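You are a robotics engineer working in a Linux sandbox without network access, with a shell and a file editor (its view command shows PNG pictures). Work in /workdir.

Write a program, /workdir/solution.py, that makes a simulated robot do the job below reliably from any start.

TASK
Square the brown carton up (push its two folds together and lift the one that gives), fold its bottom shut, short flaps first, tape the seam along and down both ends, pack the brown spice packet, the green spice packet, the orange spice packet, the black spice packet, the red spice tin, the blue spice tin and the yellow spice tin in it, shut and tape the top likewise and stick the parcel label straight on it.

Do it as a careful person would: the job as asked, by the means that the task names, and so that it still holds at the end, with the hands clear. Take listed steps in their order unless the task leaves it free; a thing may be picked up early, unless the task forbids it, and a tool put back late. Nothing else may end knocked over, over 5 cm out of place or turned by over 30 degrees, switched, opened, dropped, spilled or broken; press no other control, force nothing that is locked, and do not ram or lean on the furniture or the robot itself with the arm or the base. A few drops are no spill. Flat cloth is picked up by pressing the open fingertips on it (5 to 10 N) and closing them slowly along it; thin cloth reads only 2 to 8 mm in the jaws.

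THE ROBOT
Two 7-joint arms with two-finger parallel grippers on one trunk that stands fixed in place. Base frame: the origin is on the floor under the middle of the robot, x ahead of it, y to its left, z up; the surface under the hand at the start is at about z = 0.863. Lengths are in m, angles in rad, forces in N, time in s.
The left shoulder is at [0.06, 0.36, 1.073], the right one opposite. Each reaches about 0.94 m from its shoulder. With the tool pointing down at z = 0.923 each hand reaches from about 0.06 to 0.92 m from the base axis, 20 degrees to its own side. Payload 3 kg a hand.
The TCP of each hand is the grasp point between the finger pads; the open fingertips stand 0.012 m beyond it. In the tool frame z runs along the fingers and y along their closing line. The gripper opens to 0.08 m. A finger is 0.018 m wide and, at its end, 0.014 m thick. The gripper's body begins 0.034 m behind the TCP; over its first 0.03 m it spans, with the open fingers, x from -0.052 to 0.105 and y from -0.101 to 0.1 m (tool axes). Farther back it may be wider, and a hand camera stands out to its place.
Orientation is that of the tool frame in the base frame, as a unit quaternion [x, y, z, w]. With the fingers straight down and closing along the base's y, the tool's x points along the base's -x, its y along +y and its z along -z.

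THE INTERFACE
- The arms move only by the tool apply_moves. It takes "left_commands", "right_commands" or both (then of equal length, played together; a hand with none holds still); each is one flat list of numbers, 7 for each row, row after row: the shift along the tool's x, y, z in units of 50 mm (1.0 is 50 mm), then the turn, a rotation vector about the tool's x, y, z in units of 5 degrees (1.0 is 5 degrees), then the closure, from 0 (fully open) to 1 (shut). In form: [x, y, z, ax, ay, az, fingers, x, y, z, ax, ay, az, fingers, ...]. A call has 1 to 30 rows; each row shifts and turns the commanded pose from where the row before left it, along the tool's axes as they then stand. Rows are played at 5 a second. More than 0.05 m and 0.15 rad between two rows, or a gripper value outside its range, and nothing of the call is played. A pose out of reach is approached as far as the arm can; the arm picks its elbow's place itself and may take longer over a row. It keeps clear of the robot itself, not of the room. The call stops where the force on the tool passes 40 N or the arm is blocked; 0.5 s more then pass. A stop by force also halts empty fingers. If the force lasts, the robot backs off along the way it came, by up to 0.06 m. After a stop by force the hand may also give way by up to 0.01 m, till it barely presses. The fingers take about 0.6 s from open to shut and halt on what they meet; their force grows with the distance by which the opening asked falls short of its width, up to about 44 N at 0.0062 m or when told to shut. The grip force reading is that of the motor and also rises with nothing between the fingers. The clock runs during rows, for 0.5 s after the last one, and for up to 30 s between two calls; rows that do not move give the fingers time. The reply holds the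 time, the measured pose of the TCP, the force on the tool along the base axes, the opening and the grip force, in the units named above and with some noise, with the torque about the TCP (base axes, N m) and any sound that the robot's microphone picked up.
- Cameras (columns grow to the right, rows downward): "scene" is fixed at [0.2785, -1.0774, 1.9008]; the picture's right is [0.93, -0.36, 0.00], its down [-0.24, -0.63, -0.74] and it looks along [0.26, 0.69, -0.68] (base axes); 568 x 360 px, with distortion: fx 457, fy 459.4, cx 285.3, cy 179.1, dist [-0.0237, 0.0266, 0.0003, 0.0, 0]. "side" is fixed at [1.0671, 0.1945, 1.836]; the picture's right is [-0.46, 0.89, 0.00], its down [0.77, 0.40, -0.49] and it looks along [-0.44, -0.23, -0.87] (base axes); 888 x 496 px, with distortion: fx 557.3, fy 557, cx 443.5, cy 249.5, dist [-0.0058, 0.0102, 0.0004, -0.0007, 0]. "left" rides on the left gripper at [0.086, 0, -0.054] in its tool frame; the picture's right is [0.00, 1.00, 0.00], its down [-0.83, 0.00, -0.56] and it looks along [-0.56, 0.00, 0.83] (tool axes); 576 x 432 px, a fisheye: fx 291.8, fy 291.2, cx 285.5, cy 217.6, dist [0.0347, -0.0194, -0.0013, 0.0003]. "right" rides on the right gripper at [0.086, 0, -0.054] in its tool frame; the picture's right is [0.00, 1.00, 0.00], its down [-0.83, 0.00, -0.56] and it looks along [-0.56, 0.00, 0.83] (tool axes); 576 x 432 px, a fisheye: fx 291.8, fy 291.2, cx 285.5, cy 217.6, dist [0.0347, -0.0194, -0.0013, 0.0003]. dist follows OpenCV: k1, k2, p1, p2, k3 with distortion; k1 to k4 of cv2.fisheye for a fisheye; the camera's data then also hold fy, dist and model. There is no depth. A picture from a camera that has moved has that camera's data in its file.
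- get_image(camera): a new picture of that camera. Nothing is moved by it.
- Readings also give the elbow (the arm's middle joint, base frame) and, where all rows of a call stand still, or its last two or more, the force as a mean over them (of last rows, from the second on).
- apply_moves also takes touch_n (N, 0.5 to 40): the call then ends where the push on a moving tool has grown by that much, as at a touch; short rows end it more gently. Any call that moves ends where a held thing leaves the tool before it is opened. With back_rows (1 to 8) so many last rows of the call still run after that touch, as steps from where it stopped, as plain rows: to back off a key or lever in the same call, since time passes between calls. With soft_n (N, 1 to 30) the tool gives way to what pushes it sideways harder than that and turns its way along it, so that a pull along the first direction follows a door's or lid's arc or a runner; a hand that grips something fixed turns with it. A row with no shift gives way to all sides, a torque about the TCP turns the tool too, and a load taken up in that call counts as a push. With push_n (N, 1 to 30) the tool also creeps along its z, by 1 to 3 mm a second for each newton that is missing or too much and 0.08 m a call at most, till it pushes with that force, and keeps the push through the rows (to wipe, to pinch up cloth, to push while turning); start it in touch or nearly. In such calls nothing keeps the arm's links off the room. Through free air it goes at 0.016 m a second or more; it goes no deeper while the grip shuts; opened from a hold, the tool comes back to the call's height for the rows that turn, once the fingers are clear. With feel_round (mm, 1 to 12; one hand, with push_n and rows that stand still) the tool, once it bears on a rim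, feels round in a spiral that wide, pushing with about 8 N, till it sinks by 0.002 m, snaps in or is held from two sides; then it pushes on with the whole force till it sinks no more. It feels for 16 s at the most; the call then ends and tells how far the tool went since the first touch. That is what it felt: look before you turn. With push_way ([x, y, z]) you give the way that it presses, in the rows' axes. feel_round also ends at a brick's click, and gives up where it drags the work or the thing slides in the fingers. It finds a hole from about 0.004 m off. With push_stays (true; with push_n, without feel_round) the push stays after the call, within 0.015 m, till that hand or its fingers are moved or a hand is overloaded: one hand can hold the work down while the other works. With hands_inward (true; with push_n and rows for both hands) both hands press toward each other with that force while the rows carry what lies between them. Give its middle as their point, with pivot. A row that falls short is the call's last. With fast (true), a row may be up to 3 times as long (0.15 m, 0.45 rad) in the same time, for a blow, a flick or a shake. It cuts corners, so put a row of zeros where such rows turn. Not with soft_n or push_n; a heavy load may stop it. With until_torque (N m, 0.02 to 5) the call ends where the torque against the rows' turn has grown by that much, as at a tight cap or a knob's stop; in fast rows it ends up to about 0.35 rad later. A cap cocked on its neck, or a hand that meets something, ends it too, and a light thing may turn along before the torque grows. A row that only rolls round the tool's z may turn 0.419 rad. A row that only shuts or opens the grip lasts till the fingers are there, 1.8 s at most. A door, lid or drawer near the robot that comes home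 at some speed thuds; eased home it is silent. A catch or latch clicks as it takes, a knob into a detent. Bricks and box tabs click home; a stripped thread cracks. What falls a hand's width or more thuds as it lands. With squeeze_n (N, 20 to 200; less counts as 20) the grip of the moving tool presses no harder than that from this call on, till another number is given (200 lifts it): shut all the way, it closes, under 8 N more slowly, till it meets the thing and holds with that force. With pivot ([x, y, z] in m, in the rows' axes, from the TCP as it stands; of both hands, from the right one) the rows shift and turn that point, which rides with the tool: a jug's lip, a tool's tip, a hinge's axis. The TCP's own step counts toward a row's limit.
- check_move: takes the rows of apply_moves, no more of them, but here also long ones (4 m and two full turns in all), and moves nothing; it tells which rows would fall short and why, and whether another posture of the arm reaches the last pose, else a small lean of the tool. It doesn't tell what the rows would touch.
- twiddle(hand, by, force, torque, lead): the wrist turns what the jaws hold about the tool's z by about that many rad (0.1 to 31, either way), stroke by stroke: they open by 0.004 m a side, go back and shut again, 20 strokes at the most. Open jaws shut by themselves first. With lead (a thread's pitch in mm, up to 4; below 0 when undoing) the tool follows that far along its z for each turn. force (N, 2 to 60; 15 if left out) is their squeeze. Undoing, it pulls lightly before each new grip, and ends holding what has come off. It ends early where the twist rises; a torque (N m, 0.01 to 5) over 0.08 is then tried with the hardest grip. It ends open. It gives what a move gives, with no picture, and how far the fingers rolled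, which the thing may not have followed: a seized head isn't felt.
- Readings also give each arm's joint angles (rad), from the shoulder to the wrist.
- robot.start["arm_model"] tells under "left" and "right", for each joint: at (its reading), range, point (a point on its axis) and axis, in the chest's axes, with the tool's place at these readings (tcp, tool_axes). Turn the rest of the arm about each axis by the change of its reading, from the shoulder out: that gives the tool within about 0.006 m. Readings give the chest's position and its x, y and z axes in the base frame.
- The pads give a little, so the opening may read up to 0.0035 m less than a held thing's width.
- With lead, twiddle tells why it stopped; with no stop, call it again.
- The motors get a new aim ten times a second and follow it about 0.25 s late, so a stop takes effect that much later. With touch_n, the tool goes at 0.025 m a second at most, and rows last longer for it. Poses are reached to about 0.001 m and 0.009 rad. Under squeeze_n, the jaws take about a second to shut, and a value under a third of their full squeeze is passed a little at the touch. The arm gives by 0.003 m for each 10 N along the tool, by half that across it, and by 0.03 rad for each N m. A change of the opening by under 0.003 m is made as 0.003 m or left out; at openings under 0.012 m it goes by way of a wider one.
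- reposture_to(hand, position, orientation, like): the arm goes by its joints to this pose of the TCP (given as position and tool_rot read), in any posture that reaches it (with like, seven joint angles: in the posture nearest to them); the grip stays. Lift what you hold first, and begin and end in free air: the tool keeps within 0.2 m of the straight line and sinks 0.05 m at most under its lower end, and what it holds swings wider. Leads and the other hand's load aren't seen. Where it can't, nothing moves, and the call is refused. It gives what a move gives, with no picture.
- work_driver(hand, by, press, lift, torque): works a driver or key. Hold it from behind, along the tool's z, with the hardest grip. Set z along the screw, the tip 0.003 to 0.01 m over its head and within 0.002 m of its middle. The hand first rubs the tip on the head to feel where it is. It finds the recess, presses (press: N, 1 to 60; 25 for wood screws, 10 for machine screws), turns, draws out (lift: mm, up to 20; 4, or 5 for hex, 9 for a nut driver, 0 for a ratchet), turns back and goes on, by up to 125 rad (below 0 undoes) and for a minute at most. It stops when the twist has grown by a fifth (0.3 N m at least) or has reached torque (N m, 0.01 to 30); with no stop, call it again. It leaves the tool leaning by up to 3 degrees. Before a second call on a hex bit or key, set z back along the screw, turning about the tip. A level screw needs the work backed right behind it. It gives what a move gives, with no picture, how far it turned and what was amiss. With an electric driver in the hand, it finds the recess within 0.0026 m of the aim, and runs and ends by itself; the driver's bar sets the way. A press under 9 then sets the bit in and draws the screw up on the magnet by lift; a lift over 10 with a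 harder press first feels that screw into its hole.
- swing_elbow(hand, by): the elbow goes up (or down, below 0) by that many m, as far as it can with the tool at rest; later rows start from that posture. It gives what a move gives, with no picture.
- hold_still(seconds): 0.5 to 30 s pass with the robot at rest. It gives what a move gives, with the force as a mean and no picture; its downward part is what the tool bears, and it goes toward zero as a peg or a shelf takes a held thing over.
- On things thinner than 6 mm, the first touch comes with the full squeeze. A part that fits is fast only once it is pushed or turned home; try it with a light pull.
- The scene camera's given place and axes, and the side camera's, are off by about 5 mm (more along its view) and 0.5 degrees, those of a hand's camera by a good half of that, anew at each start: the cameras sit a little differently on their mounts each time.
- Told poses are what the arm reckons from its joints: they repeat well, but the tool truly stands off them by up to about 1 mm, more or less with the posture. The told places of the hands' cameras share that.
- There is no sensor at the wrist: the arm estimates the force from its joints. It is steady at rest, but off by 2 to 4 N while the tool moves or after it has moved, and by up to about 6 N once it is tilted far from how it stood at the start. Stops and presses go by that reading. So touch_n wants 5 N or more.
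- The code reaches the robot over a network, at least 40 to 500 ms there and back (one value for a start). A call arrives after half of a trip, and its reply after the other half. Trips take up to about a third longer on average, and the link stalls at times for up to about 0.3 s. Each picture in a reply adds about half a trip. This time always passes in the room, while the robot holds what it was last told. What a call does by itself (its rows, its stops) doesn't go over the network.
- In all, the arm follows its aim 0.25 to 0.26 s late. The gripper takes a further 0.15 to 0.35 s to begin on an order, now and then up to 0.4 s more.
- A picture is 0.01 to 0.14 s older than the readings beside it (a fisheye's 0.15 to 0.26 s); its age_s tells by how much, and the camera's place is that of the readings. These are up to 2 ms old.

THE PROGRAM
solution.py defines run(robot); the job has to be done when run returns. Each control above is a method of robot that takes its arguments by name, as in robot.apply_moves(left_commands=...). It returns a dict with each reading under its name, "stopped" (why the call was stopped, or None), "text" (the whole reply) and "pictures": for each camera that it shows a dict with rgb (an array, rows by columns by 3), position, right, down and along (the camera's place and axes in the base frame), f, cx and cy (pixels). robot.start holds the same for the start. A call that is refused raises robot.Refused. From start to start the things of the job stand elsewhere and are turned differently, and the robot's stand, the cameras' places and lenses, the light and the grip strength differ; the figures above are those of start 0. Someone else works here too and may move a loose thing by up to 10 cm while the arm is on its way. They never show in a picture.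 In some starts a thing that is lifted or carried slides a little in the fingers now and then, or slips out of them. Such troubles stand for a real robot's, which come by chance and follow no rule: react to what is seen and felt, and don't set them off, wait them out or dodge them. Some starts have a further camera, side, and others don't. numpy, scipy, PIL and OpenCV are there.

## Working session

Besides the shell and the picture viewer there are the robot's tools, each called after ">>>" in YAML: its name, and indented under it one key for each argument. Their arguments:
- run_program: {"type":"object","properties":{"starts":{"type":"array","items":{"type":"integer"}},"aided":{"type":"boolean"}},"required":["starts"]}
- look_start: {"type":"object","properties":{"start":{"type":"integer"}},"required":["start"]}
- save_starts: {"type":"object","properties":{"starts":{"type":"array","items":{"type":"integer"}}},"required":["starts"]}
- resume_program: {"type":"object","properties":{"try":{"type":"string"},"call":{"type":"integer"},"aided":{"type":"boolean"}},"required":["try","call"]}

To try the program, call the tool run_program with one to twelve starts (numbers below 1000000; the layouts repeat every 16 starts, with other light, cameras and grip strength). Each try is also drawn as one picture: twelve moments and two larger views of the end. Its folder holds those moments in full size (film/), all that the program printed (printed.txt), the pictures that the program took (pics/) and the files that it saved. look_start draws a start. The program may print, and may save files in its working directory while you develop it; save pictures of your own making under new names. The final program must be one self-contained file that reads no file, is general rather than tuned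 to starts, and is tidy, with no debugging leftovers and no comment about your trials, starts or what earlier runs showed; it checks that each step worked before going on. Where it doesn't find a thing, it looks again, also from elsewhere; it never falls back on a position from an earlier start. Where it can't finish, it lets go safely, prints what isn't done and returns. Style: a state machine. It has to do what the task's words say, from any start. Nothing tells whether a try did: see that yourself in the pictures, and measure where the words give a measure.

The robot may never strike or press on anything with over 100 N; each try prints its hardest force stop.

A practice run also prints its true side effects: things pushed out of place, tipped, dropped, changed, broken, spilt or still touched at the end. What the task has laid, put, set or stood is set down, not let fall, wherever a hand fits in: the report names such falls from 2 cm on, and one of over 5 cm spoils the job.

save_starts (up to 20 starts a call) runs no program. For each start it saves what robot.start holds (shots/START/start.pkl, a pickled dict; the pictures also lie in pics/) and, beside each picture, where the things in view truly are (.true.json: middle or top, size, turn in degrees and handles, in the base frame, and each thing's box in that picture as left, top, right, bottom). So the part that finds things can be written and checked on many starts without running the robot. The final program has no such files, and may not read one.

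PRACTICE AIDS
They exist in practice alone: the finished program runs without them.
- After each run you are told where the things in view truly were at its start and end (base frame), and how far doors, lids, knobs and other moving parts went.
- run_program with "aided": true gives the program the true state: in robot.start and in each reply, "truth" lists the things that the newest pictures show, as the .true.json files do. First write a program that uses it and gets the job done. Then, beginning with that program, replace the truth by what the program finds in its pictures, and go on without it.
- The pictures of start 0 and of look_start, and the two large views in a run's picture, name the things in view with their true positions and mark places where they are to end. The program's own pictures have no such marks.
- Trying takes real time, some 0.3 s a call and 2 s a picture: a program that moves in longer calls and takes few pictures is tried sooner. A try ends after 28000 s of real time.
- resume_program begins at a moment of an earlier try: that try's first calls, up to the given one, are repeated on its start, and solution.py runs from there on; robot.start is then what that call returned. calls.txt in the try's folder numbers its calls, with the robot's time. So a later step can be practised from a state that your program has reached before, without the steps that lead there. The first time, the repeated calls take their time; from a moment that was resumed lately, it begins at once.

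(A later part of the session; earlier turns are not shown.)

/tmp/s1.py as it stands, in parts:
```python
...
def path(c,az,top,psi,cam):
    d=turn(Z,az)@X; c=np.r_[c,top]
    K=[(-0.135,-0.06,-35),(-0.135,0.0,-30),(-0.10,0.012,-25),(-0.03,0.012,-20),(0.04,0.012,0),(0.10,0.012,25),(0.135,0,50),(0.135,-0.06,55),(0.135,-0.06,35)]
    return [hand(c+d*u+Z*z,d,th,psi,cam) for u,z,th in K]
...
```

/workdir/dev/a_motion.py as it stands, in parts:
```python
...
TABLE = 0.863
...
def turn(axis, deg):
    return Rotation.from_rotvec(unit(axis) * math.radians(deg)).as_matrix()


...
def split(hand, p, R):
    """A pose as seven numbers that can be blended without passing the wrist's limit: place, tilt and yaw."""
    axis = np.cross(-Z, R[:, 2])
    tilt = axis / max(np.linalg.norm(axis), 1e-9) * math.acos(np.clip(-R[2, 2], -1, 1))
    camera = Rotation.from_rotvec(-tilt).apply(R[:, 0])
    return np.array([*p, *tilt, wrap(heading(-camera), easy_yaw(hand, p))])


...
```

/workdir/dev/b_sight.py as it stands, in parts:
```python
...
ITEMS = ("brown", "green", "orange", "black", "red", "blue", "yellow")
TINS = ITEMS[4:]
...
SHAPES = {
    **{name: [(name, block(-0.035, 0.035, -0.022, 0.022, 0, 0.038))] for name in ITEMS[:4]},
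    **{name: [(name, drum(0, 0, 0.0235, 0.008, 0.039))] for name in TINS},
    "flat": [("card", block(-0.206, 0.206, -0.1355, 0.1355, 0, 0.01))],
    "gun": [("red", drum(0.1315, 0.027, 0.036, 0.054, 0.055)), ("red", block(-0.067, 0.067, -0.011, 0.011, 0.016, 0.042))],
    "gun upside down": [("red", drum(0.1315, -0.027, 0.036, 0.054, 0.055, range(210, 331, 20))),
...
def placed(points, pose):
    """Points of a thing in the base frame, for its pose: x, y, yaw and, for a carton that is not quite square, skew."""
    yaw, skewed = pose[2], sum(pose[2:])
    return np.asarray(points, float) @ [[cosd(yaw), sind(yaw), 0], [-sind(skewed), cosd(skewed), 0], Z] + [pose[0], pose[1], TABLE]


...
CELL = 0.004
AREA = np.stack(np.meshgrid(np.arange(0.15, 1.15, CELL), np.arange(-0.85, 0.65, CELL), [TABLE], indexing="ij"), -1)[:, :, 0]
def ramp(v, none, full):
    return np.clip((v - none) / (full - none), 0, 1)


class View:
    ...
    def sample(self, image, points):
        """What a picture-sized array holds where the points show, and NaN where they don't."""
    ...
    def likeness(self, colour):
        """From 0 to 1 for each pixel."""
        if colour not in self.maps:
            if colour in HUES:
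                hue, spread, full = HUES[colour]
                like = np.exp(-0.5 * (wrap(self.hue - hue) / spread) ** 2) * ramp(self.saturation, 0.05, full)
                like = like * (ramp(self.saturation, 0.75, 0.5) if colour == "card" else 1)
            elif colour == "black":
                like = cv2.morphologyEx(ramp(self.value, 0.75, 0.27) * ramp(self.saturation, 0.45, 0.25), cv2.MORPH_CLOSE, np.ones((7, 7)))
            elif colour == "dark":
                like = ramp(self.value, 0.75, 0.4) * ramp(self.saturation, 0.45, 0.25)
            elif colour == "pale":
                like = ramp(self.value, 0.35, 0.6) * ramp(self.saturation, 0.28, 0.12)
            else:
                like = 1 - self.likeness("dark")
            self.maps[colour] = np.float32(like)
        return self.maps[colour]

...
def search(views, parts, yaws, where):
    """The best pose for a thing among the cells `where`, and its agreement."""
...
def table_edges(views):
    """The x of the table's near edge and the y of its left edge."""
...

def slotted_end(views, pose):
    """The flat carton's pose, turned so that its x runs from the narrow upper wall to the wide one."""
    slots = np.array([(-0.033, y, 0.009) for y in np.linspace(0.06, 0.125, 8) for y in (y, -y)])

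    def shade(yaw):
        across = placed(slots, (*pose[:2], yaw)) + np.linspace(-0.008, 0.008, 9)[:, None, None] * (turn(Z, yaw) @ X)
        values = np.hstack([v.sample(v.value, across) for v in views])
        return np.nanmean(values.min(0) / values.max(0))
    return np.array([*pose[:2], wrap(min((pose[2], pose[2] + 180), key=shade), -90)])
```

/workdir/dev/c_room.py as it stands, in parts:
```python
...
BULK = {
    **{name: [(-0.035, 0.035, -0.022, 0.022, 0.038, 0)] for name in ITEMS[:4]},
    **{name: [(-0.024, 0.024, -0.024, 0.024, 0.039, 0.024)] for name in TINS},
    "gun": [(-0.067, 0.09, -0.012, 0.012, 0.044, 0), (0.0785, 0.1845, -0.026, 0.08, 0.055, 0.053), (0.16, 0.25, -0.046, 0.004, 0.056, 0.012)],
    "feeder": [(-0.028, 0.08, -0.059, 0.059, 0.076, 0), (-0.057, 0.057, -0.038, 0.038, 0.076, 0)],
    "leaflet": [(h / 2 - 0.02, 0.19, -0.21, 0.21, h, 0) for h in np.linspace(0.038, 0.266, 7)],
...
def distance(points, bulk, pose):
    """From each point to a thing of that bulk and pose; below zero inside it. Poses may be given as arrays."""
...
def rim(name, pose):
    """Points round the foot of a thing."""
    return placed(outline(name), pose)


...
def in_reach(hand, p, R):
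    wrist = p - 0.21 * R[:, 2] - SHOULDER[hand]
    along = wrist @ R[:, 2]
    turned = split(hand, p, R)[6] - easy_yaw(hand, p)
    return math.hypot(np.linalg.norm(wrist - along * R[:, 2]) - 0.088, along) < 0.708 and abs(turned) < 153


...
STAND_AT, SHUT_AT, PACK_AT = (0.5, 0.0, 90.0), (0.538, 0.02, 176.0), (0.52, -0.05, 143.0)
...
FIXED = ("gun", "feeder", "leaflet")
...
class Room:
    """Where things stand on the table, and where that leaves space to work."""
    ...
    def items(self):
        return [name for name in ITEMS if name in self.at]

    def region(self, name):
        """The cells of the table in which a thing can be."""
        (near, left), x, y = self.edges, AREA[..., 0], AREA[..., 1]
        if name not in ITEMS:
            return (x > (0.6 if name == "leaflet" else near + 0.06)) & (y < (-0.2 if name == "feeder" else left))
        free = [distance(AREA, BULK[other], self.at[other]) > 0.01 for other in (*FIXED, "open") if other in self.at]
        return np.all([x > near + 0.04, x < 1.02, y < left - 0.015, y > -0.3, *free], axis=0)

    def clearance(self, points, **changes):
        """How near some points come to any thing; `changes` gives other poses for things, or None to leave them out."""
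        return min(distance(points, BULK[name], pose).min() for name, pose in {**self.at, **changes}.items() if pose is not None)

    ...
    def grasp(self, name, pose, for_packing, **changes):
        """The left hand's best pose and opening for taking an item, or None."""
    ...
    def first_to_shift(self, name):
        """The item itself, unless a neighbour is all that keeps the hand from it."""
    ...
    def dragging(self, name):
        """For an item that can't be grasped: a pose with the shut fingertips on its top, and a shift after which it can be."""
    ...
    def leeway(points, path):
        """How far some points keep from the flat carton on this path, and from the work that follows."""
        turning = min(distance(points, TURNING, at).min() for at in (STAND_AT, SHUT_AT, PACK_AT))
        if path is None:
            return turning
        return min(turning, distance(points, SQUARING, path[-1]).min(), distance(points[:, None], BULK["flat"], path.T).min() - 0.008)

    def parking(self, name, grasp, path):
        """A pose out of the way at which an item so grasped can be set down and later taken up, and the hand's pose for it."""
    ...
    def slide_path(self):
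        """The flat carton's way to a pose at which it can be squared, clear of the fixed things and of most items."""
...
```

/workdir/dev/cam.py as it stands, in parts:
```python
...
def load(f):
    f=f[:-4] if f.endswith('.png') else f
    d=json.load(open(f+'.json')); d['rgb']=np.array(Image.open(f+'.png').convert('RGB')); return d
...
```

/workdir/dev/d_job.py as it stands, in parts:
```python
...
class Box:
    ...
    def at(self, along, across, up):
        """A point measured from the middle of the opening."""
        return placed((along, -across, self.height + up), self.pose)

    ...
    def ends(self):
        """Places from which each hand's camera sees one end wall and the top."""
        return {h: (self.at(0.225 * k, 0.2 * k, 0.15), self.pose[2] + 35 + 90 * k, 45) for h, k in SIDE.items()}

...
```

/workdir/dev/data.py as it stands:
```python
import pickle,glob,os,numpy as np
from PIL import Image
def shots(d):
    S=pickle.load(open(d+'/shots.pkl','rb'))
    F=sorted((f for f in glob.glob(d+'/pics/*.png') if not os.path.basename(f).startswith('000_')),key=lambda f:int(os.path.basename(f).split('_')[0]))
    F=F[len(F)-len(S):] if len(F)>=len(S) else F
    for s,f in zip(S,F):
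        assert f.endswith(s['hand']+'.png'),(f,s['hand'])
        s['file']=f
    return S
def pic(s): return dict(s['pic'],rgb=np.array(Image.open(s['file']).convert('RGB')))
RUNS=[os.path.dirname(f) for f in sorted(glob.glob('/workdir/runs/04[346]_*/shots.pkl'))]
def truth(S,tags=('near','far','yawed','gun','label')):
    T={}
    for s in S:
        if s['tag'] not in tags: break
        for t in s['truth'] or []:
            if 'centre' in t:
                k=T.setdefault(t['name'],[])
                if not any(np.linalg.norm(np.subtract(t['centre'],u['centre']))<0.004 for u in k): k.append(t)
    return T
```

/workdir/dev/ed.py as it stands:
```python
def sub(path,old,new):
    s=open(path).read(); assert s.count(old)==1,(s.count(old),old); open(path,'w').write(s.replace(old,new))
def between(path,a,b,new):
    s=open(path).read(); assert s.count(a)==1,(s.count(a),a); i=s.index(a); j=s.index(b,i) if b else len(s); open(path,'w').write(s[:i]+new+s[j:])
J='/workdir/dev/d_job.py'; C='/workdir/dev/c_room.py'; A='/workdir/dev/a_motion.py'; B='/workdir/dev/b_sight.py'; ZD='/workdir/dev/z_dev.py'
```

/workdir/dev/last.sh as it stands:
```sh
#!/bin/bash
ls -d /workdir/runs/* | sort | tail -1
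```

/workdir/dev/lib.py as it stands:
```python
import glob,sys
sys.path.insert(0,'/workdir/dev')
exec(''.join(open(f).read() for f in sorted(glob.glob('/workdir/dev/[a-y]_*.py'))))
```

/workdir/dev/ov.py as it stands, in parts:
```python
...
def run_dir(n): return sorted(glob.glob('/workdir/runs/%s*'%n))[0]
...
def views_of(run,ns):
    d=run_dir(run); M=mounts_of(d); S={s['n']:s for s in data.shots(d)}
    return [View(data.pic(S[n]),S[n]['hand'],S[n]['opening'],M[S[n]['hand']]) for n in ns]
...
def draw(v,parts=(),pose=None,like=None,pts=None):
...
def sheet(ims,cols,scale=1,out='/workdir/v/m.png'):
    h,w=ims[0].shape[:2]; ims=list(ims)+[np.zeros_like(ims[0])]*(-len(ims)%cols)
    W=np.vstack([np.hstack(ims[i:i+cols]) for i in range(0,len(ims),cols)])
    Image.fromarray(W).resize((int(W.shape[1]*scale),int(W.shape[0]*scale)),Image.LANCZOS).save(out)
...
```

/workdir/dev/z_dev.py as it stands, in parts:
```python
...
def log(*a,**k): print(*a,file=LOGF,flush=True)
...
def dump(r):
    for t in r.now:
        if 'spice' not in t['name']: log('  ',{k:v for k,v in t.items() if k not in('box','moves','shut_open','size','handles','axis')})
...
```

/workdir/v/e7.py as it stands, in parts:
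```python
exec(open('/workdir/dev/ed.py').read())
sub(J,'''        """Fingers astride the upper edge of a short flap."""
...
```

```bash
cd /workdir && cat > dev/tr.py <<'E'
"tr.py RUN FROM TO: true poses of the carton and items in the pictures' truth"
import sys,pickle,glob,numpy as np,math
d=sorted(glob.glob('/workdir/runs/%s*'%sys.argv[1]))[0]
for s in pickle.load(open(d+'/shots.pkl','rb')):
    if int(sys.argv[2])<=s['n']<=int(sys.argv[3]):
        T=s['truth'] or []; o=[]
        c=[t for t in T if t['name']=='brown carton']; 
        if c:
            c=c[0]; a=math.radians(c['yaw']); e=np.array([math.cos(a),math.sin(a)]); n=np.array([-e[1],e[0]]); C=np.array(c['centre'][:2])-0.0872*n*(1 if c['centre'][2]<0.95 else -1)*-1*-1
            C=np.array(c['centre'][:2])+0.0872*np.array([e[1],-e[0]])*(1 if c['centre'][2]<0.95 else -1)
            o.append('C(%.3f,%.3f) y%.1f'%(*C,c['yaw']))
            for t in T:
                if 'spice' in t['name']:
                    r=np.array(t['centre'][:2])-C
                    if abs(r@e)<0.13 and abs(r@n)<0.09: o.append('%s(%.0f,%.0f,%.0f) y%.0f t%.0f'%(t['name'][6:9],r@e*1e3,-r@n*1e3,(t['centre'][2]-0.863)*1e3,(t['yaw']-c['yaw']+90)%180-90,t['tilt']))
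        for t in T:
            if 'gun' in t['name']: o.append('gun%s y%.0f t%.0f'%(np.round(t['centre'],3).tolist(),t['yaw'],t['tilt']))
        print(s['n'],s['hand'],*o)
E
python3 dev/tr.py 085_start29 170 232; grep -E '^#(189|19[4-9]|20[0-5]) ' runs/085_start29/log.txt | grep -o '^#[0-9]* \|C([^)]*) y[-0-9]*' | tr '\n' ' '
```

```text
174 left C(0.521,-0.048) y143.0
175 right C(0.521,-0.048) y143.0
177 left C(0.521,-0.048) y143.0
179 left C(0.521,-0.048) y143.0
181 left C(0.521,-0.048) y143.0
183 left C(0.521,-0.048) y143.0
186 left C(0.521,-0.048) y143.0
189 right C(0.521,-0.048) y143.0
207 left C(0.538,-0.061) y143.0 pac(-10,39,23) y-89 t0
210 left C(0.538,-0.061) y143.0 pac(-10,39,23) y-89 t0
213 right C(0.538,-0.061) y143.0 pac(-10,39,23) y-89 t0
223 left C(0.538,-0.061) y143.0 pac(-10,39,23) y-89 t0 pac(0,36,61) y-90 t0
226 left C(0.538,-0.061) y143.0 pac(-10,39,23) y-89 t0 pac(0,36,61) y-90 t0
229 right C(0.538,-0.061) y143.0 pac(-10,39,23) y-89 t0 pac(0,36,61) y-90 t0
#189  C(0.469,-0.118,0.915) y143 #194  C(0.469,-0.118,0.915) y143 #195  C(0.471,-0.119,0.915) y143 #196  C(0.471,-0.120,0.915) y143 #197  C(0.471,-0.120,0.915) y143 #198  C(0.471,-0.120,0.915) y143 #199  C(0.472,-0.121,0.915) y143 #200  C(0.478,-0.125,0.915) y143 #201  C(0.484,-0.130,0.915) y143 #202  C(0.491,-0.135,0.915) y143 #203  C(0.498,-0.140,0.915) y143 #204  C(0.498,-0.140,0.915) y143 #205  C(0.486,-0.131,0.915) y143 
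```

```bash
cd /workdir && grep -E '^(!!|\.\. (brown|found))' runs/085_start23/log.txt | head -24 | cut -c1-150; grep -B3 -m2 '^!! pack' runs/085_start23/log.txt | grep img | cut -c1-20; cat > v/t2.py <<'E'
exec(open('/workdir/dev/ov.py').read())
import re
ims=[]
for run,name in (('085_start29','black'),('085_start23','brown')):
    L=open(run_dir(run)+'/log.txt').read().split('\n'); i=[k for k,l in enumerate(L) if l.startswith('!! pack')][0]
    ns=[int(l.split()[0][1:]) for l in L[:i] if ' img left' in l][-2:]
    S=[s for s in pickle.load(open(run_dir(run)+'/states.pkl','rb')) if s['n']>ns[0]][0]
    for v in views_of(run,ns): ims+=[draw(v,SHAPES[name],S['at'][name]),draw(v,like=name)]
sheet(ims,4,0.65)
E
python3 v/t2.py
```

```text
.. found 
.. found gun(0.557,-0.347,10.130) 
.. found green(0.548,0.413,90.444) red(0.465,0.311,17.906) blue(0.429,0.213,-5.623) 
.. brown moved (0,0,0) score 0.00
!! pack: not where it was: brown
.. found green(0.548,0.413,90.005) red(0.466,0.311,12.483) blue(0.430,0.211,4.362) 
.. brown moved (-0,-1,0) score 0.47
.. brown moved (-1,1,6) score 0.08
!! pack: not where it was: brown
.. found green(0.547,0.413,90.713) red(0.472,0.317,-2.231) blue(0.430,0.211,7.586) 
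.. brown moved (0,-1,0) score 0.48
.. brown moved (-2,1,4) score 0.07
!! pack: not where it was: brown
.. found green(0.547,0.413,90.643) red(0.466,0.311,19.153) blue(0.429,0.212,28.235) 
.. brown moved (-0,-1,1) score 0.48
.. brown moved (13,-9,-21) score 0.11
!! pack: not where it was: brown
.. found green(0.548,0.413,90.659) red(0.466,0.311,36.740) blue(0.432,0.211,9.774) 
.. brown moved (-1,-1,0) score 0.46
.. brown moved (7,-3,-7) score 0.10
.. found brown(0.672,0.293,89.806) green(0.548,0.413,90.374) red(0.472,0.317,-20.745) blue(0.429,0.212,6.003) 
.. brown moved (-2,-2,0) score 0.69
.. brown moved (1,-1,3) score 0.55
.. found gun(0.558,-0.345,9.914) 
#180 img left C(0.46
#198 img left C(0.46
```

View /workdir/v/m.png

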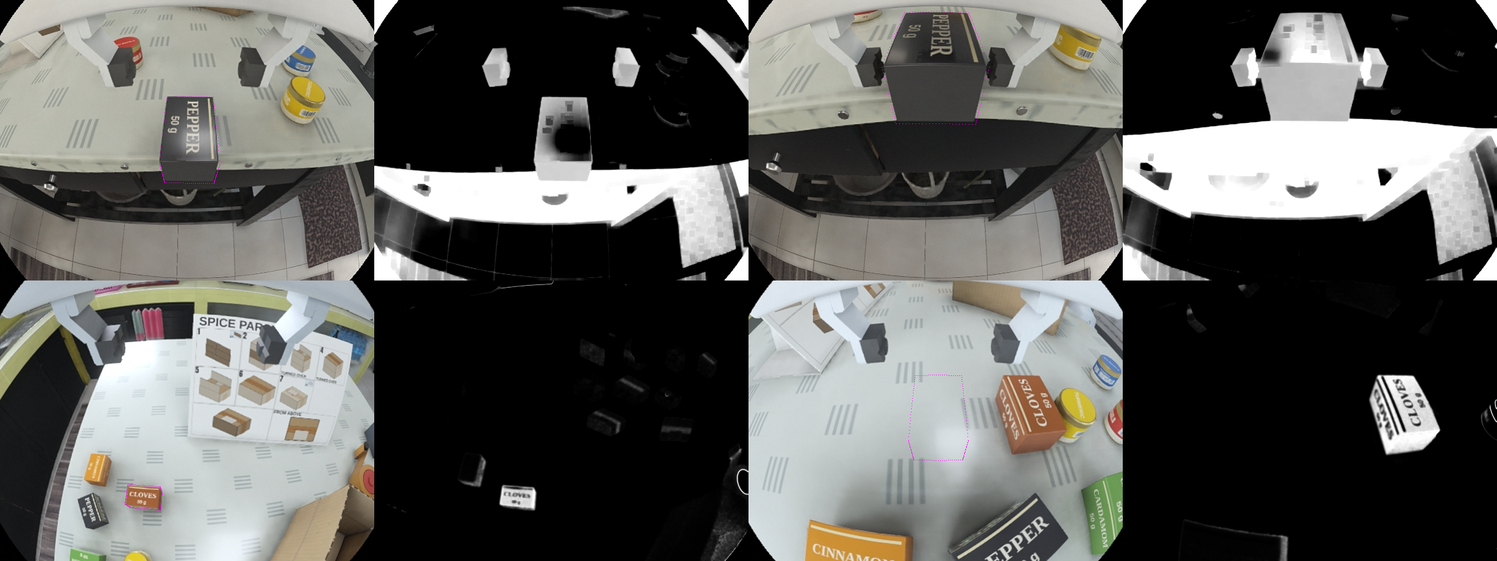

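```bash
cd /workdir && cat > v/t3.py <<'E'
exec(open('/workdir/dev/ov.py').read())
import re
best={}
for d in sorted(glob.glob('/workdir/runs/*')):
    if not os.path.exists(d+'/states.pkl') or not os.path.exists(d+'/shots.pkl'): continue
    m=re.search(r'start(\d+)',d)
    S=pickle.load(open(d+'/states.pkl','rb'))
    if S and S[0]['state']=='survey' and len(S)>1 and m: best[int(m.group(1))%16]=(d,S)
ims=[]
for k in sorted(best):
    d,S=best[k]; sh=[s for s in data.shots(d) if s['n']<=S[1]['n'] and s['hand']=='left']
    try: vs=views_of(os.path.basename(d),[s['n'] for s in sh[:3]])
    except Exception as e: print(k,d,e); continue
    P=np.stack(np.meshgrid(np.arange(0.15,0.95,0.002),np.arange(0.62,0.32,-0.002),[TABLE]),-1)[:,:,0]
    v=vs[2]; im=np.dstack([np.nan_to_num(np.nanmedian([v.sample(np.float32(v.picture['rgb'][...,c]),P) for v in vs],axis=0)) for c in range(3)]).astype(np.uint8).copy()
    for y in (0.45,0.5,0.55): cv2.line(im,(0,int((0.62-y)/0.002)),(25,int((0.62-y)/0.002)),(255,0,0)); cv2.line(im,(190,int((0.62-y)/0.002)),(205,int((0.62-y)/0.002)),(255,0,0))
    e=S[1]['edges']; cv2.line(im,(100,int((0.62-e[1])/0.002)),(150,int((0.62-e[1])/0.002)),(0,0,255),1); cv2.line(im,(int((e[0]-0.15)/0.002),110),(int((e[0]-0.15)/0.002),150),(0,0,255),1)
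    cv2.putText(im,'%d %.3f'%(k,e[1]),(300,14),0,0.5,(255,0,255)); ims.append(im)
    print(k,os.path.basename(d),np.round(e,3),round(max(S[1]['at'][n][1] for n in ITEMS),3),np.round(S[1]['at']['feeder'],2))
sheet(ims,4)
E
python3 v/t3.py 2>/dev/null
```

```text
0 072_start16 [0.198 0.48 ] 0.38 [ 0.66 -0.55 11.27]
1 072_start17 [0.226 0.407] 0.307 [ 0.77 -0.65  9.01]
2 084_start18 [0.23  0.457] 0.357 [ 0.75 -0.59  0.23]
3 072_start19 [0.234 0.526] 0.446 [ 0.7  -0.51  7.48]
4 084_start20 [0.198 0.434] 0.334 [ 0.68 -0.55 -3.22]
5 072_start21 [0.198 0.484] 0.384 [ 0.69 -0.54 -6.37]
6 072_start22 [0.198 0.498] 0.404 [ 0.7  -0.56  3.61]
7 085_start23 [0.23  0.523] 0.423 [ 0.79 -0.48 -7.61]
8 085_start24 [0.23  0.498] 0.412 [ 0.7  -0.57  3.41]
9 085_start25 [0.198 0.487] 0.387 [ 0.68 -0.55 -4.95]
10 085_start26 [0.198 0.449] 0.349 [ 0.76 -0.55  2.35]
11 085_start27 [0.226 0.522] 0.44 [  0.68  -0.49 -16.38]
12 085_start28 [0.202 0.526] 0.444 [ 0.67 -0.5  -3.26]
13 085_start29 [0.23  0.512] 0.412 [ 0.69 -0.55  1.63]
14 072_start30 [0.226 0.416] 0.316 [ 0.68 -0.61  0.49]
15 085_start31 [0.23  0.511] 0.411 [ 0.72 -0.55  3.04]
```

View /workdir/v/m.png

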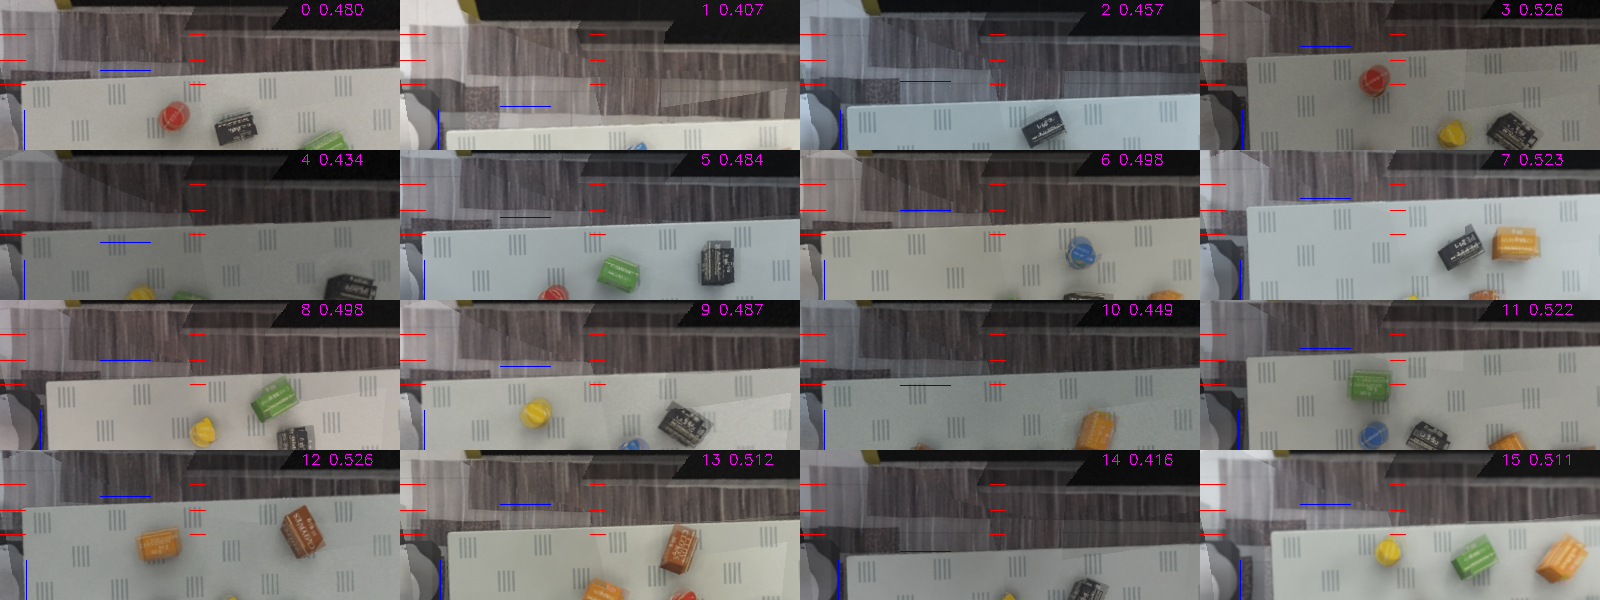

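```bash
cd /workdir && cat dev/mock.py dev/lay.py dev/mockhook.py dev/lib.py; grep -n "edges" dev/*.py | cut -c1-170
```

```text
"""mock.py LAYOUT..: dry run with ideal vision; reports IK trouble and hand/obstacle overlaps"""
exec(open('/workdir/dev/lib.py').read())
import pickle,kin,sys,collections
L=pickle.load(open('/workdir/v/layouts.pkl','rb'))
class Mock:
    class Refused(Exception): pass
    def __init__(s):
        st=kin._s; s.q={h:np.array(st[h+'_joint angles']) for h in HANDS}; s.P={h:kin.ARM[h].fk(s.q[h])[:2] for h in HANDS}; s.o=dict.fromkeys(HANDS,0.08); s.t=0; s.n=0; s.pics=0; s.f=0
        s.start=s.reply(); s.bad={}; s.state=''
    def reply(s,stop=None):
        r={'stopped':stop,'text':'heard: rip'}
        for h in HANDS:
            o=s.o[h]
            if o<0.001: o={'clear':0.043,'pack':0.043,'tape':0.022,'tidy':0.022}.get(s.state,0.003)
            r.update({h+'_position':s.P[h][0],h+'_tool_rot':Rotation.from_matrix(s.P[h][1]).as_quat(),h+'_opening':o,h+'_ft_force':[0,20*SIDE[h],s.n*4.0],h+'_grip_force':30})
        return r
    def note(s,k,v):
        k=(s.state,k)
        if k not in s.bad or v[0]<s.bad[k][0]: s.bad[k]=v
    def apply_moves(s,**kw):
        s.n+=1; R_={h:np.reshape(kw[h+'_commands'],(-1,7)) for h in HANDS if h+'_commands' in kw}
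        for i in range(len(next(iter(R_.values())))):
            s.t+=0.2
            for h,rows in R_.items():
                r=rows[i]; assert np.linalg.norm(r[:3])<=1.0001 and np.linalg.norm(r[3:6])*math.radians(5)<=0.15001,r
                if 'touch_n' in kw: s.t+=max(0,np.linalg.norm(r[:3])*0.05/0.025-0.2)/len(R_)
                p,R=s.P[h]; p=p+R@r[:3]*0.05; R=R@Rotation.from_rotvec(np.radians(r[3:6]*5)).as_matrix(); s.P[h]=(p,R); s.o[h]=0.08*(1-r[6])
                if IK:
                    q,ok=kin.ARM[h].ik(p,R,s.q[h],it=25,pull=0.1); s.q[h]=q
                    if not ok: s.note(h+' ik',(-round(float(np.linalg.norm(kin.ARM[h].fk(q)[0]-p)),3),s.n,np.round(p,2).tolist(),np.round(q,1).tolist()))
                pts=hand_points(h,p,R,s.o[h])
                for n in s.job.room.at:
                    if n in('flat','open') or (n in ITEMS and s.state in('clear','pack')) or (n=='gun' and s.state in('tape','tidy') and h=='right') or s.state=='flip' or (n=='feeder' and s.state=='label'): continue
                    d=distance(pts,BULK[n],s.job.room.at[n]).min()
                    if d<0.004: s.note(h+' '+n,(round(float(d),3),s.n))
            if IK and i%2==0:
                g=kin.gap(*(kin.balls(h,s.q[h]) for h in HANDS))
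                if g<0.0: s.note('arms',(round(float(g),3),s.n))
        s.t+=0.7
        return s.reply('as much as was asked' if 'touch_n' in kw and s.state in('slide','smooth') else None)
    def hold_still(s,seconds): s.t+=seconds; return s.reply()
IK='noik' not in sys.argv
for k in [int(a) for a in sys.argv[1:] if a.isdigit()]:
    m=Mock(); j=Job(m); m.job=j; at,near,left=L[k]
    class V:
        def sample(s,*a): return np.ones(3)
        def likeness(s,c): return 0
    def view(h): m.pics+=1; return V()
    j.view=view; globals().update(refine=lambda v,s,p,*a:(np.array(p,float),0.5))
    def survey():
        for pl in LOOKOUTS[:3]: j.look(pl)
        j.room.at=dict(at); j.room.edges=(near,min(left,max(at[n][1] for n in ITEMS)+0.1)); return 'clear'
    j.survey=survey; j.find=lambda v,n:[]
    def fc(shapes,near,first=BESIDE):
        j.views=j.look(first); K=list(shapes); return np.array(near,float),(77 if 77 in K else K[-1])
    j.find_carton=fc
    for name in 'survey clear slide square stand place fold tape flip pack label smooth tidy'.split():
        def w(name=name,fn=getattr(j,name)):
            m.state=name; return fn()
        setattr(j,name,w)
    if os.path.exists('/workdir/dev/mockhook.py') if (os:=__import__('os')) else 0: exec(open('/workdir/dev/mockhook.py').read())
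    j.run(); print(k,'t=%.0f calls %d pics %d'%(m.t,m.n,m.pics))
    for key,v in m.bad.items(): print('   ',*key,v)
import sys; sys.path.insert(0,'/workdir/dev')
from cam import *
import pickle
def mosaic(s,z=0.863,x0=0.15,x1=1.1,y0=-0.8,y1=0.65,res=0.002):
    acc=None
    ims=[]
    for n in ('left','right'):
        c=load(f'shots/{s}/pics/000_{n}.png')
        ims.append((top(c,z,x0,x1,y0,y1,res),c))
    H,W=ims[0][0].shape[:2]
    yy=y1-np.arange(W)*res
    mid=(ims[0][1]['position'][1]+ims[1][1]['position'][1])/2
    im=np.where((yy>mid)[None,:,None],ims[0][0],ims[1][0]).copy()
    o=im.copy()
    for x in np.arange(0.2,1.1,0.1):
        r=int(round((x1-x)/res)); cv2.line(o,(0,r),(W,r),(0,255,255),1); cv2.putText(im,'%.1f'%x,(0,r-2),0,0.4,(255,255,0)); cv2.putText(o,'%.1f'%x,(0,r-2),0,0.4,(255,255,0))
    for y in np.arange(-0.7,0.65,0.1):
        r=int(round((y1-y)/res)); cv2.line(o,(r,0),(r,H),(0,255,255),1); cv2.putText(im,'%.1f'%y,(r+1,H-4),0,0.4,(255,255,0)); cv2.putText(o,'%.1f'%y,(r+1,H-4),0,0.4,(255,255,0))
    im=cv2.addWeighted(im,0.75,o,0.25,0); cv2.putText(im,str(s),(30,30),0,1,(255,0,0),2)
    return im
if __name__=='__main__':
    save('v/m.png',[mosaic(int(s)) for s in sys.argv[1:]],2)
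j.arms.raise_elbow=lambda h:None
Box.tape_seen=lambda *a:[1]
import glob,sys
sys.path.insert(0,'/workdir/dev')
exec(''.join(open(f).read() for f in sorted(glob.glob('/workdir/dev/[a-y]_*.py'))))
dev/b_sight.py:147:        edges = np.roll(hull, -1, axis=0) - hull
dev/b_sight.py:148:        lengths = np.linalg.norm(edges, axis=1) + 1e-9
dev/b_sight.py:152:        way = edges[k] / lengths[k, None]
dev/b_sight.py:236:def table_edges(views):
dev/c_room.py:89:        self.at, self.form, self.edges = {}, {}, (0.25, 0.5)
dev/c_room.py:96:        (near, left), x, y = self.edges, AREA[..., 0], AREA[..., 1]
dev/c_room.py:168:        (near, left), old, spots = self.edges, self.at[name], []
dev/d_job.py:234:            room.edges = near, left = table_edges(views)
dev/d_job.py:238:                room.edges = near, min(left, max(room.at[name][1] for name in ITEMS) + 0.1)
dev/mock.py:52:        j.room.at=dict(at); j.room.edges=(near,min(left,max(at[n][1] for n in ITEMS)+0.1)); return 'clear'
dev/z_dev.py:59:        j.room.at,j.room.edges=saved['at'],saved['edges']; j.room.form={**{k:k for k in SHAPES},**saved.get('form',{})}; j.__dict__.update(saved['job']); 
dev/z_dev.py:65:            dumps.append(pickle.loads(pickle.dumps(dict(n=r.n,state=name,at=j.room.at,form=j.room.form,edges=j.room.edges,box=j.box and (j.box.pose,j.box.
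```

```bash
cd /workdir && python3 - <<'E'
exec(open('dev/ed.py').read())
between(B,"def table_edges(views):","def slotted_end",'''def table_corner(views):
    """The pose of the table's near left corner, from where its bright top ends."""
    ahead, aside = np.arange(0.13, 0.85, CELL), np.arange(-0.3, 0.6, CELL)
    cells, best = np.stack(np.meshgrid(ahead, aside, [0], indexing="ij"), -1)[:, :, 0], (-np.inf, None)
    for yaw in range(-6, 7):
        bright = np.array([v.sample(v.likeness("bright"), placed(cells, (0, 0, yaw))) for v in views])
        bright = np.nansum(bright, axis=0) / np.maximum((~np.isnan(bright)).sum(0), 1)
        near = np.convolve(bright[:, aside < 0.3].mean(1), [1, 1, 1, 0, -1, -1, -1], "same") * (ahead > 0.15) * (ahead < 0.34)
        left = np.convolve(bright[ahead > 0.35].mean(0), [-1, -1, -1, 0, 1, 1, 1], "same") * (aside > 0.3)
        corner = placed((ahead[near.argmax()], aside[left.argmax()], 0), (0, 0, yaw))
        best = max(best, (near.max() + left.max(), (*corner[:2], yaw)), key=lambda b: b[0])
    return best[1]


''')
sub(B,'''            elif colour == "pale":
''','''            elif colour == "bright":
                like = ramp(self.value, 0.55, 0.85) * ramp(self.saturation, 0.28, 0.12)
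            elif colour == "pale":
''')
sub(C,"self.at, self.form, self.edges = {}, {}, (0.25, 0.5)","self.at, self.form, self.corner = {}, {}, None")
between(C,"    def region(self, name):","    def clearance",'''    def on_table(self, points):
        """How far points lie within the table's near and left edges."""
        return -distance(points, [(0, 2, -2, 0, 1, 0)], self.corner)

    def region(self, name):
        """The cells of the table in which a thing can be."""
        x, y, within = AREA[..., 0], AREA[..., 1], self.on_table(AREA)
        if name not in ITEMS:
            return (within > 0.04) & (x > (0.6 if name == "leaflet" else 0)) & (y < (-0.2 if name == "feeder" else 1))
        free = [distance(AREA, BULK[other], self.at[other]) > 0.01 for other in (*FIXED, "open") if other in self.at]
        return np.all([within > 0.005, x < 1.02, y > -0.3, *free], axis=0)

''')
sub(C,"""        (near, left), old, spots = self.edges, self.at[name], []
        for x, y, yaw in itertools.product(np.arange(near + 0.08, 0.73, 0.02), np.arange(left - 0.05, 0.1, -0.02), (0,) if name in TINS else (0, 45, 90, 135)):
            points = rim(name, (x, y, yaw))
            space = min(self.clearance(points, **{name: None, "flat": None}), self.leeway(points, path) + 0.02)
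""","""        old, spots = self.at[name], []
        for x, y, yaw in itertools.product(np.arange(0.29, 0.74, 0.02), np.arange(0.11, 0.52, 0.02), (0,) if name in TINS else (0, 45, 90, 135)):
            points = rim(name, (x, y, yaw))
            space = min(self.clearance(points, **{name: None, "flat": None}), self.leeway(points, path) + 0.02, self.on_table(points).min())
""")
sub(C,"""    return math.hypot(np.linalg.norm(wrist - along * R[:, 2]) - 0.088, along) < 0.708 and abs(turned) < 153""","""    return 0.2 < math.hypot(np.linalg.norm(wrist - along * R[:, 2]) - 0.088, along) < 0.708 and abs(turned) < 153""")
sub(J,"""            room.edges = near, left = table_edges(views)
""","""            room.corner = table_corner(views)
""")
sub(J,"""                room.edges = near, min(left, max(room.at[name][1] for name in ITEMS) + 0.1)
""","")
sub(ZD,"j.room.at,j.room.edges=saved['at'],saved['edges'];","j.room.at,j.room.corner=saved['at'],saved.get('corner') or (saved['edges'][0]+0.01,saved['edges'][1]-0.03,2);")
sub(ZD,"edges=j.room.edges,","corner=j.room.corner,")
E
cat > v/t3.py <<'E'
exec(open('/workdir/dev/ov.py').read())
import re,time
best={}
for d in sorted(glob.glob('/workdir/runs/*')):
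    if not os.path.exists(d+'/states.pkl') or not os.path.exists(d+'/shots.pkl'): continue
    m=re.search(r'start(\d+)',d)
    S=pickle.load(open(d+'/states.pkl','rb'))
    if S and S[0]['state']=='survey' and len(S)>1 and m: best[int(m.group(1))%16]=(d,S)
ims=[];L={}
for k in sorted(best):
    d,S=best[k]; sh=[s for s in data.shots(d) if s['n']<=S[1]['n']]
    vs=views_of(os.path.basename(d),[s['n'] for s in sh[:6]])
    t=time.time(); c=table_corner(vs); t=time.time()-t
    P=np.stack(np.meshgrid(np.arange(0.15,0.95,0.002),np.arange(0.58,0.30,-0.002),[TABLE]),-1)[:,:,0]
    im=np.dstack([np.nan_to_num(np.nanmedian([v.sample(np.float32(v.picture['rgb'][...,c]),P) for v in vs[::2]],axis=0)) for c in range(3)]).astype(np.uint8).copy()
    for p in placed([(u,0,0) for u in np.arange(0,0.8,0.02)]+[(0,-u,0) for u in np.arange(0,0.3,0.02)],c): cv2.circle(im,(int((p[0]-0.15)/0.002),int((0.58-p[1])/0.002)),1,(255,0,0),-1)
    ims.append(im); L[k]=(S[1]['at'],c); print(k,np.round(c,3),'%.1f'%t,end='; ')
pickle.dump(L,open('/workdir/v/layouts2.pkl','wb'))
sheet(ims,4,0.8)
E
python3 v/t3.py 2>/dev/null
```

```text
0 [0.19  0.459 2.   ] 0.2; 1 [0.242 0.357 2.   ] 0.2; 2 [0.244 0.409 2.   ] 0.2; 3 [0.244 0.509 2.   ] 0.2; 4 [0.19  0.455 2.   ] 0.2; 5 [0.19  0.459 2.   ] 0.2; 6 [0.19  0.459 2.   ] 0.2; 7 [0.244 0.509 2.   ] 0.2; 8 [0.242 0.457 2.   ] 0.2; 9 [0.19  0.459 2.   ] 0.2; 10 [0.194 0.459 2.   ] 0.2; 11 [0.241 0.505 2.   ] 0.2; 12 [0.192 0.507 2.   ] 0.2; 13 [0.242 0.457 2.   ] 0.2; 14 [0.24  0.409 2.   ] 0.2; 15 [0.29  0.458 2.   ] 0.2; 
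```

View /workdir/v/m.png

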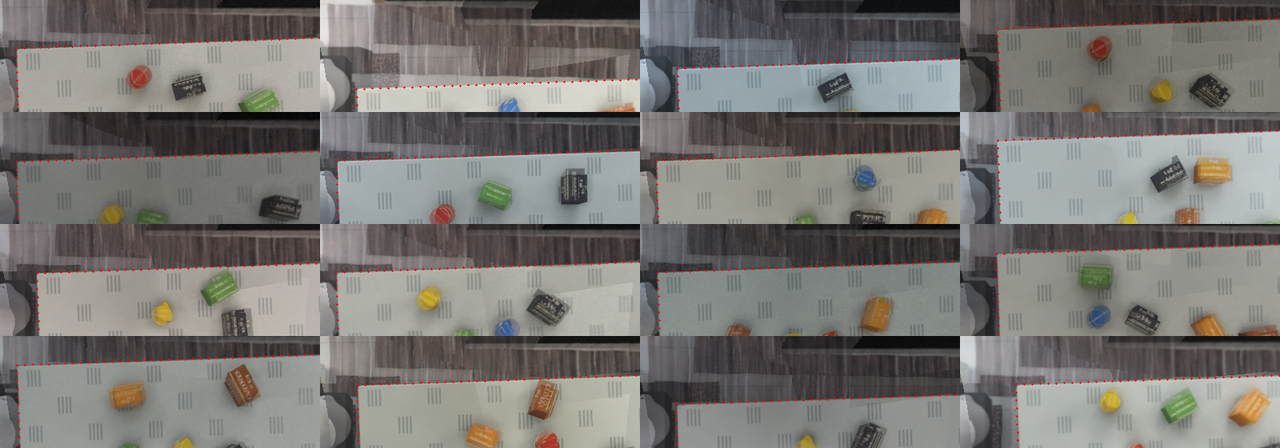

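```bash
cd /workdir && cat > dev/plan.py <<'E'
"plan.py N [layouts]: planning only, N variations each"
exec(open('/workdir/dev/lib.py').read())
import pickle,time
L=pickle.load(open('/workdir/v/layouts2.pkl','rb'))
def trial(k,seed):
    g=np.random.default_rng(seed); room=Room(); at,room.corner=L[k]; room.at={n:np.array(p) for n,p in at.items()}; room.form={n:n for n in SHAPES}; o=[]
    def jostle():
        for _ in range(30):
            n=g.choice(room.items()); a=g.uniform(0,360); p=room.at[n]+[*(g.uniform(0.05,0.1)*(turn(Z,a)@X)[:2]),g.uniform(-20,20)]
            if room.clearance(rim(n,p),**{n:None})>0.004 and room.on_table(rim(n,p)).min()>0: room.at[n]=p; o.append('~'+n[:3]); return
    def park(name,path=None):
        name=room.first_to_shift(name); grasp=room.grasp(name,room.at[name],False); spot=grasp and room.parking(name,grasp,path)
        if spot is None:
            plan=room.dragging(name)
            if plan is None: o.append('STUCK %s %s g=%s'%(name,np.round(room.at[name],2),grasp is not None)); raise Trouble
            room.at[name]=room.at[name]+plan[2]; o.append('drag '+name[:3])
        else: room.at[name]=spot[0]; o.append(name[:3])
    try:
        if seed: jostle()
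        for i in range(31):
            path=room.slide_path()
            if path is None: o.append('NOPATH'); raise Trouble
            for name in ITEMS:
                alone={**dict.fromkeys(ITEMS),'flat':None,'open':PACK_AT}
                if room.leeway(rim(name,room.at[name]),path)<(0.008 if len(path)>1 else 0) or not room.grasp(name,room.at[name],True,**alone):
                    park(name,path); break
            else:
                if len(path)==1: break
                room.at['flat']=path[-1]; o.append('slide')
        else: o.append('LOOP'); raise Trouble
        del room.at['flat']; room.at['open']=np.array(PACK_AT); o.append('|')
        if seed: jostle()
        for name in ITEMS:
            for i in range(8):
                if room.grasp(name,room.at[name],True): break
                park(name)
            else: o.append('LOOP'); raise Trouble
            del room.at[name]
    except Trouble: return False,o
    return True,o
for k in [int(a) for a in sys.argv[2:]] or range(16):
    for seed in range(int(sys.argv[1])):
        t=time.time(); ok,o=trial(k,seed and seed+100*k)
        if not ok or not seed or len(o)>12: print(k,seed,'%.0fs'%(time.time()-t),*o,flush=True)
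E
(python3 dev/plan.py 4 0 1 2 3 4 5 6 7 > v/p0.txt 2>&1 &) ; python3 dev/plan.py 4 8 9 10 11 12 13 14 15 > v/p1.txt 2>&1; sleep 5; cat v/p0.txt v/p1.txt
```

```text
0 0 2s bro blu slide |
1 0 5s bro gre ora red slide |
2 0 2s gre slide |
3 0 3s bro gre blu slide |
4 0 3s bro red blu slide |
5 0 0s slide |
6 0 3s bro ora red slide |
7 0 3s gre red blu slide |
8 0 2s bro blu slide |
9 0 4s bro gre ora blu slide |
10 0 2s gre blu slide |
11 0 2s bro yel slide |
12 0 1s red slide |
13 0 2s bla blu yel slide |
14 0 2s ora blu slide |
15 0 3s ora bla blu slide |
```

```bash
cd /workdir && grep -E '^(!!|\.\.|==|--)' runs/085_start27/log.txt | awk '/== tape/{p=1} p' | cut -c1-120 | head -32; python3 dev/tr.py 085_start27 100 200 | grep gun | cut -c1-120 | awk '{k=$0; sub(/^[0-9]+ [a-z]+ /,"",k); if(k!=p) print; p=k}'; grep STOP runs/085_start27/log.txt | grep -v 'as was asked' | cut -c1-120
```

```text
== tape (bottom, try 0) @115
.. found gun(0.491,-0.383,4.500) 
.. gun moved (-0,1,-0) score 0.86
.. gun moved (0,0,0) score 0.86
!! tape: the held thing has slipped out
== tape (bottom, try 1) @156
-- carton (0.564,0.128,183.426) key 90 err(-0,-2,-0.6)
.. found gun upside down(0.434,0.022,-1.956) 
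.. found gun upside down(0.401,-0.296,1.111) 
!! tape: the held thing has slipped out
== tape (bottom, try 2) @189
-- carton (0.564,0.131,184.652,-0.265) key 90 err(-0,-2,-0.3)
.. found gun(0.567,-0.110,142.959) 
!! tape: there is nothing in the fingers
== tape (bottom, try 3) @206
-- carton (0.564,0.131,184.810,-0.314) key 90 err(-0,-2,-0.2)
.. found gun(0.574,-0.115,142.913) 
!! tape: there is nothing in the fingers
== tape (bottom, try 4) @223
-- carton (0.564,0.132,184.728,-0.673) key 90 err(-0,-1,-0.3)
.. found gun(0.567,-0.110,143.068) 
!! tape: there is nothing in the fingers
== tape (bottom, try 5) @240
-- carton (0.564,0.131,184.615,-0.555) key 90 err(0,-2,-0.4)
.. found gun(0.567,-0.110,143.076) 
!! tape: there is nothing in the fingers
== tape (bottom, try 6) @257
-- carton (0.565,0.132,184.493,-0.407) key 90 err(0,-1,-0.5)
.. found gun(0.567,-0.110,142.750) 
!! tape: there is nothing in the fingers
== tape (bottom, try 7) @274
-- carton (0.564,0.131,184.665,-0.357) key 90 err(-0,-1,-0.3)
120 right C(0.536,0.019) y-4.0 gun[0.585, -0.358, 0.892] y5 t0
128 right C(0.537,0.016) y-4.0 gun[0.585, -0.358, 0.892] y5 t0
185 scene C(0.564,0.133) y5.0 gun[0.624, -0.181, 0.912] y-50 t90
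#16  t34 L(0.8714,0.2892,0.9623) F(-0.8,1.2,0.2) o0.0463 C(0.596,0.032,0.865) y-109 t0 ftf=0.0 ltf=0.0 lw=2.0 rtf=-0.0 S
#151  t373 R(0.4738,-0.2882,1.0816) F(0.2,-2.0,1.2) o0.0000 C(0.534,-0.038,0.999) y-8 t90 bbf=90.3 bw=90.4 fbf=90.3 lbf=
#184  t461 R(0.6260,-0.2994,1.1795) F(0.0,-0.9,0.5) o0.0099 C(0.572,0.046,0.999) y5 t90 bbf=90.3 bw=90.4 fbf=90.2 lbf=90
```

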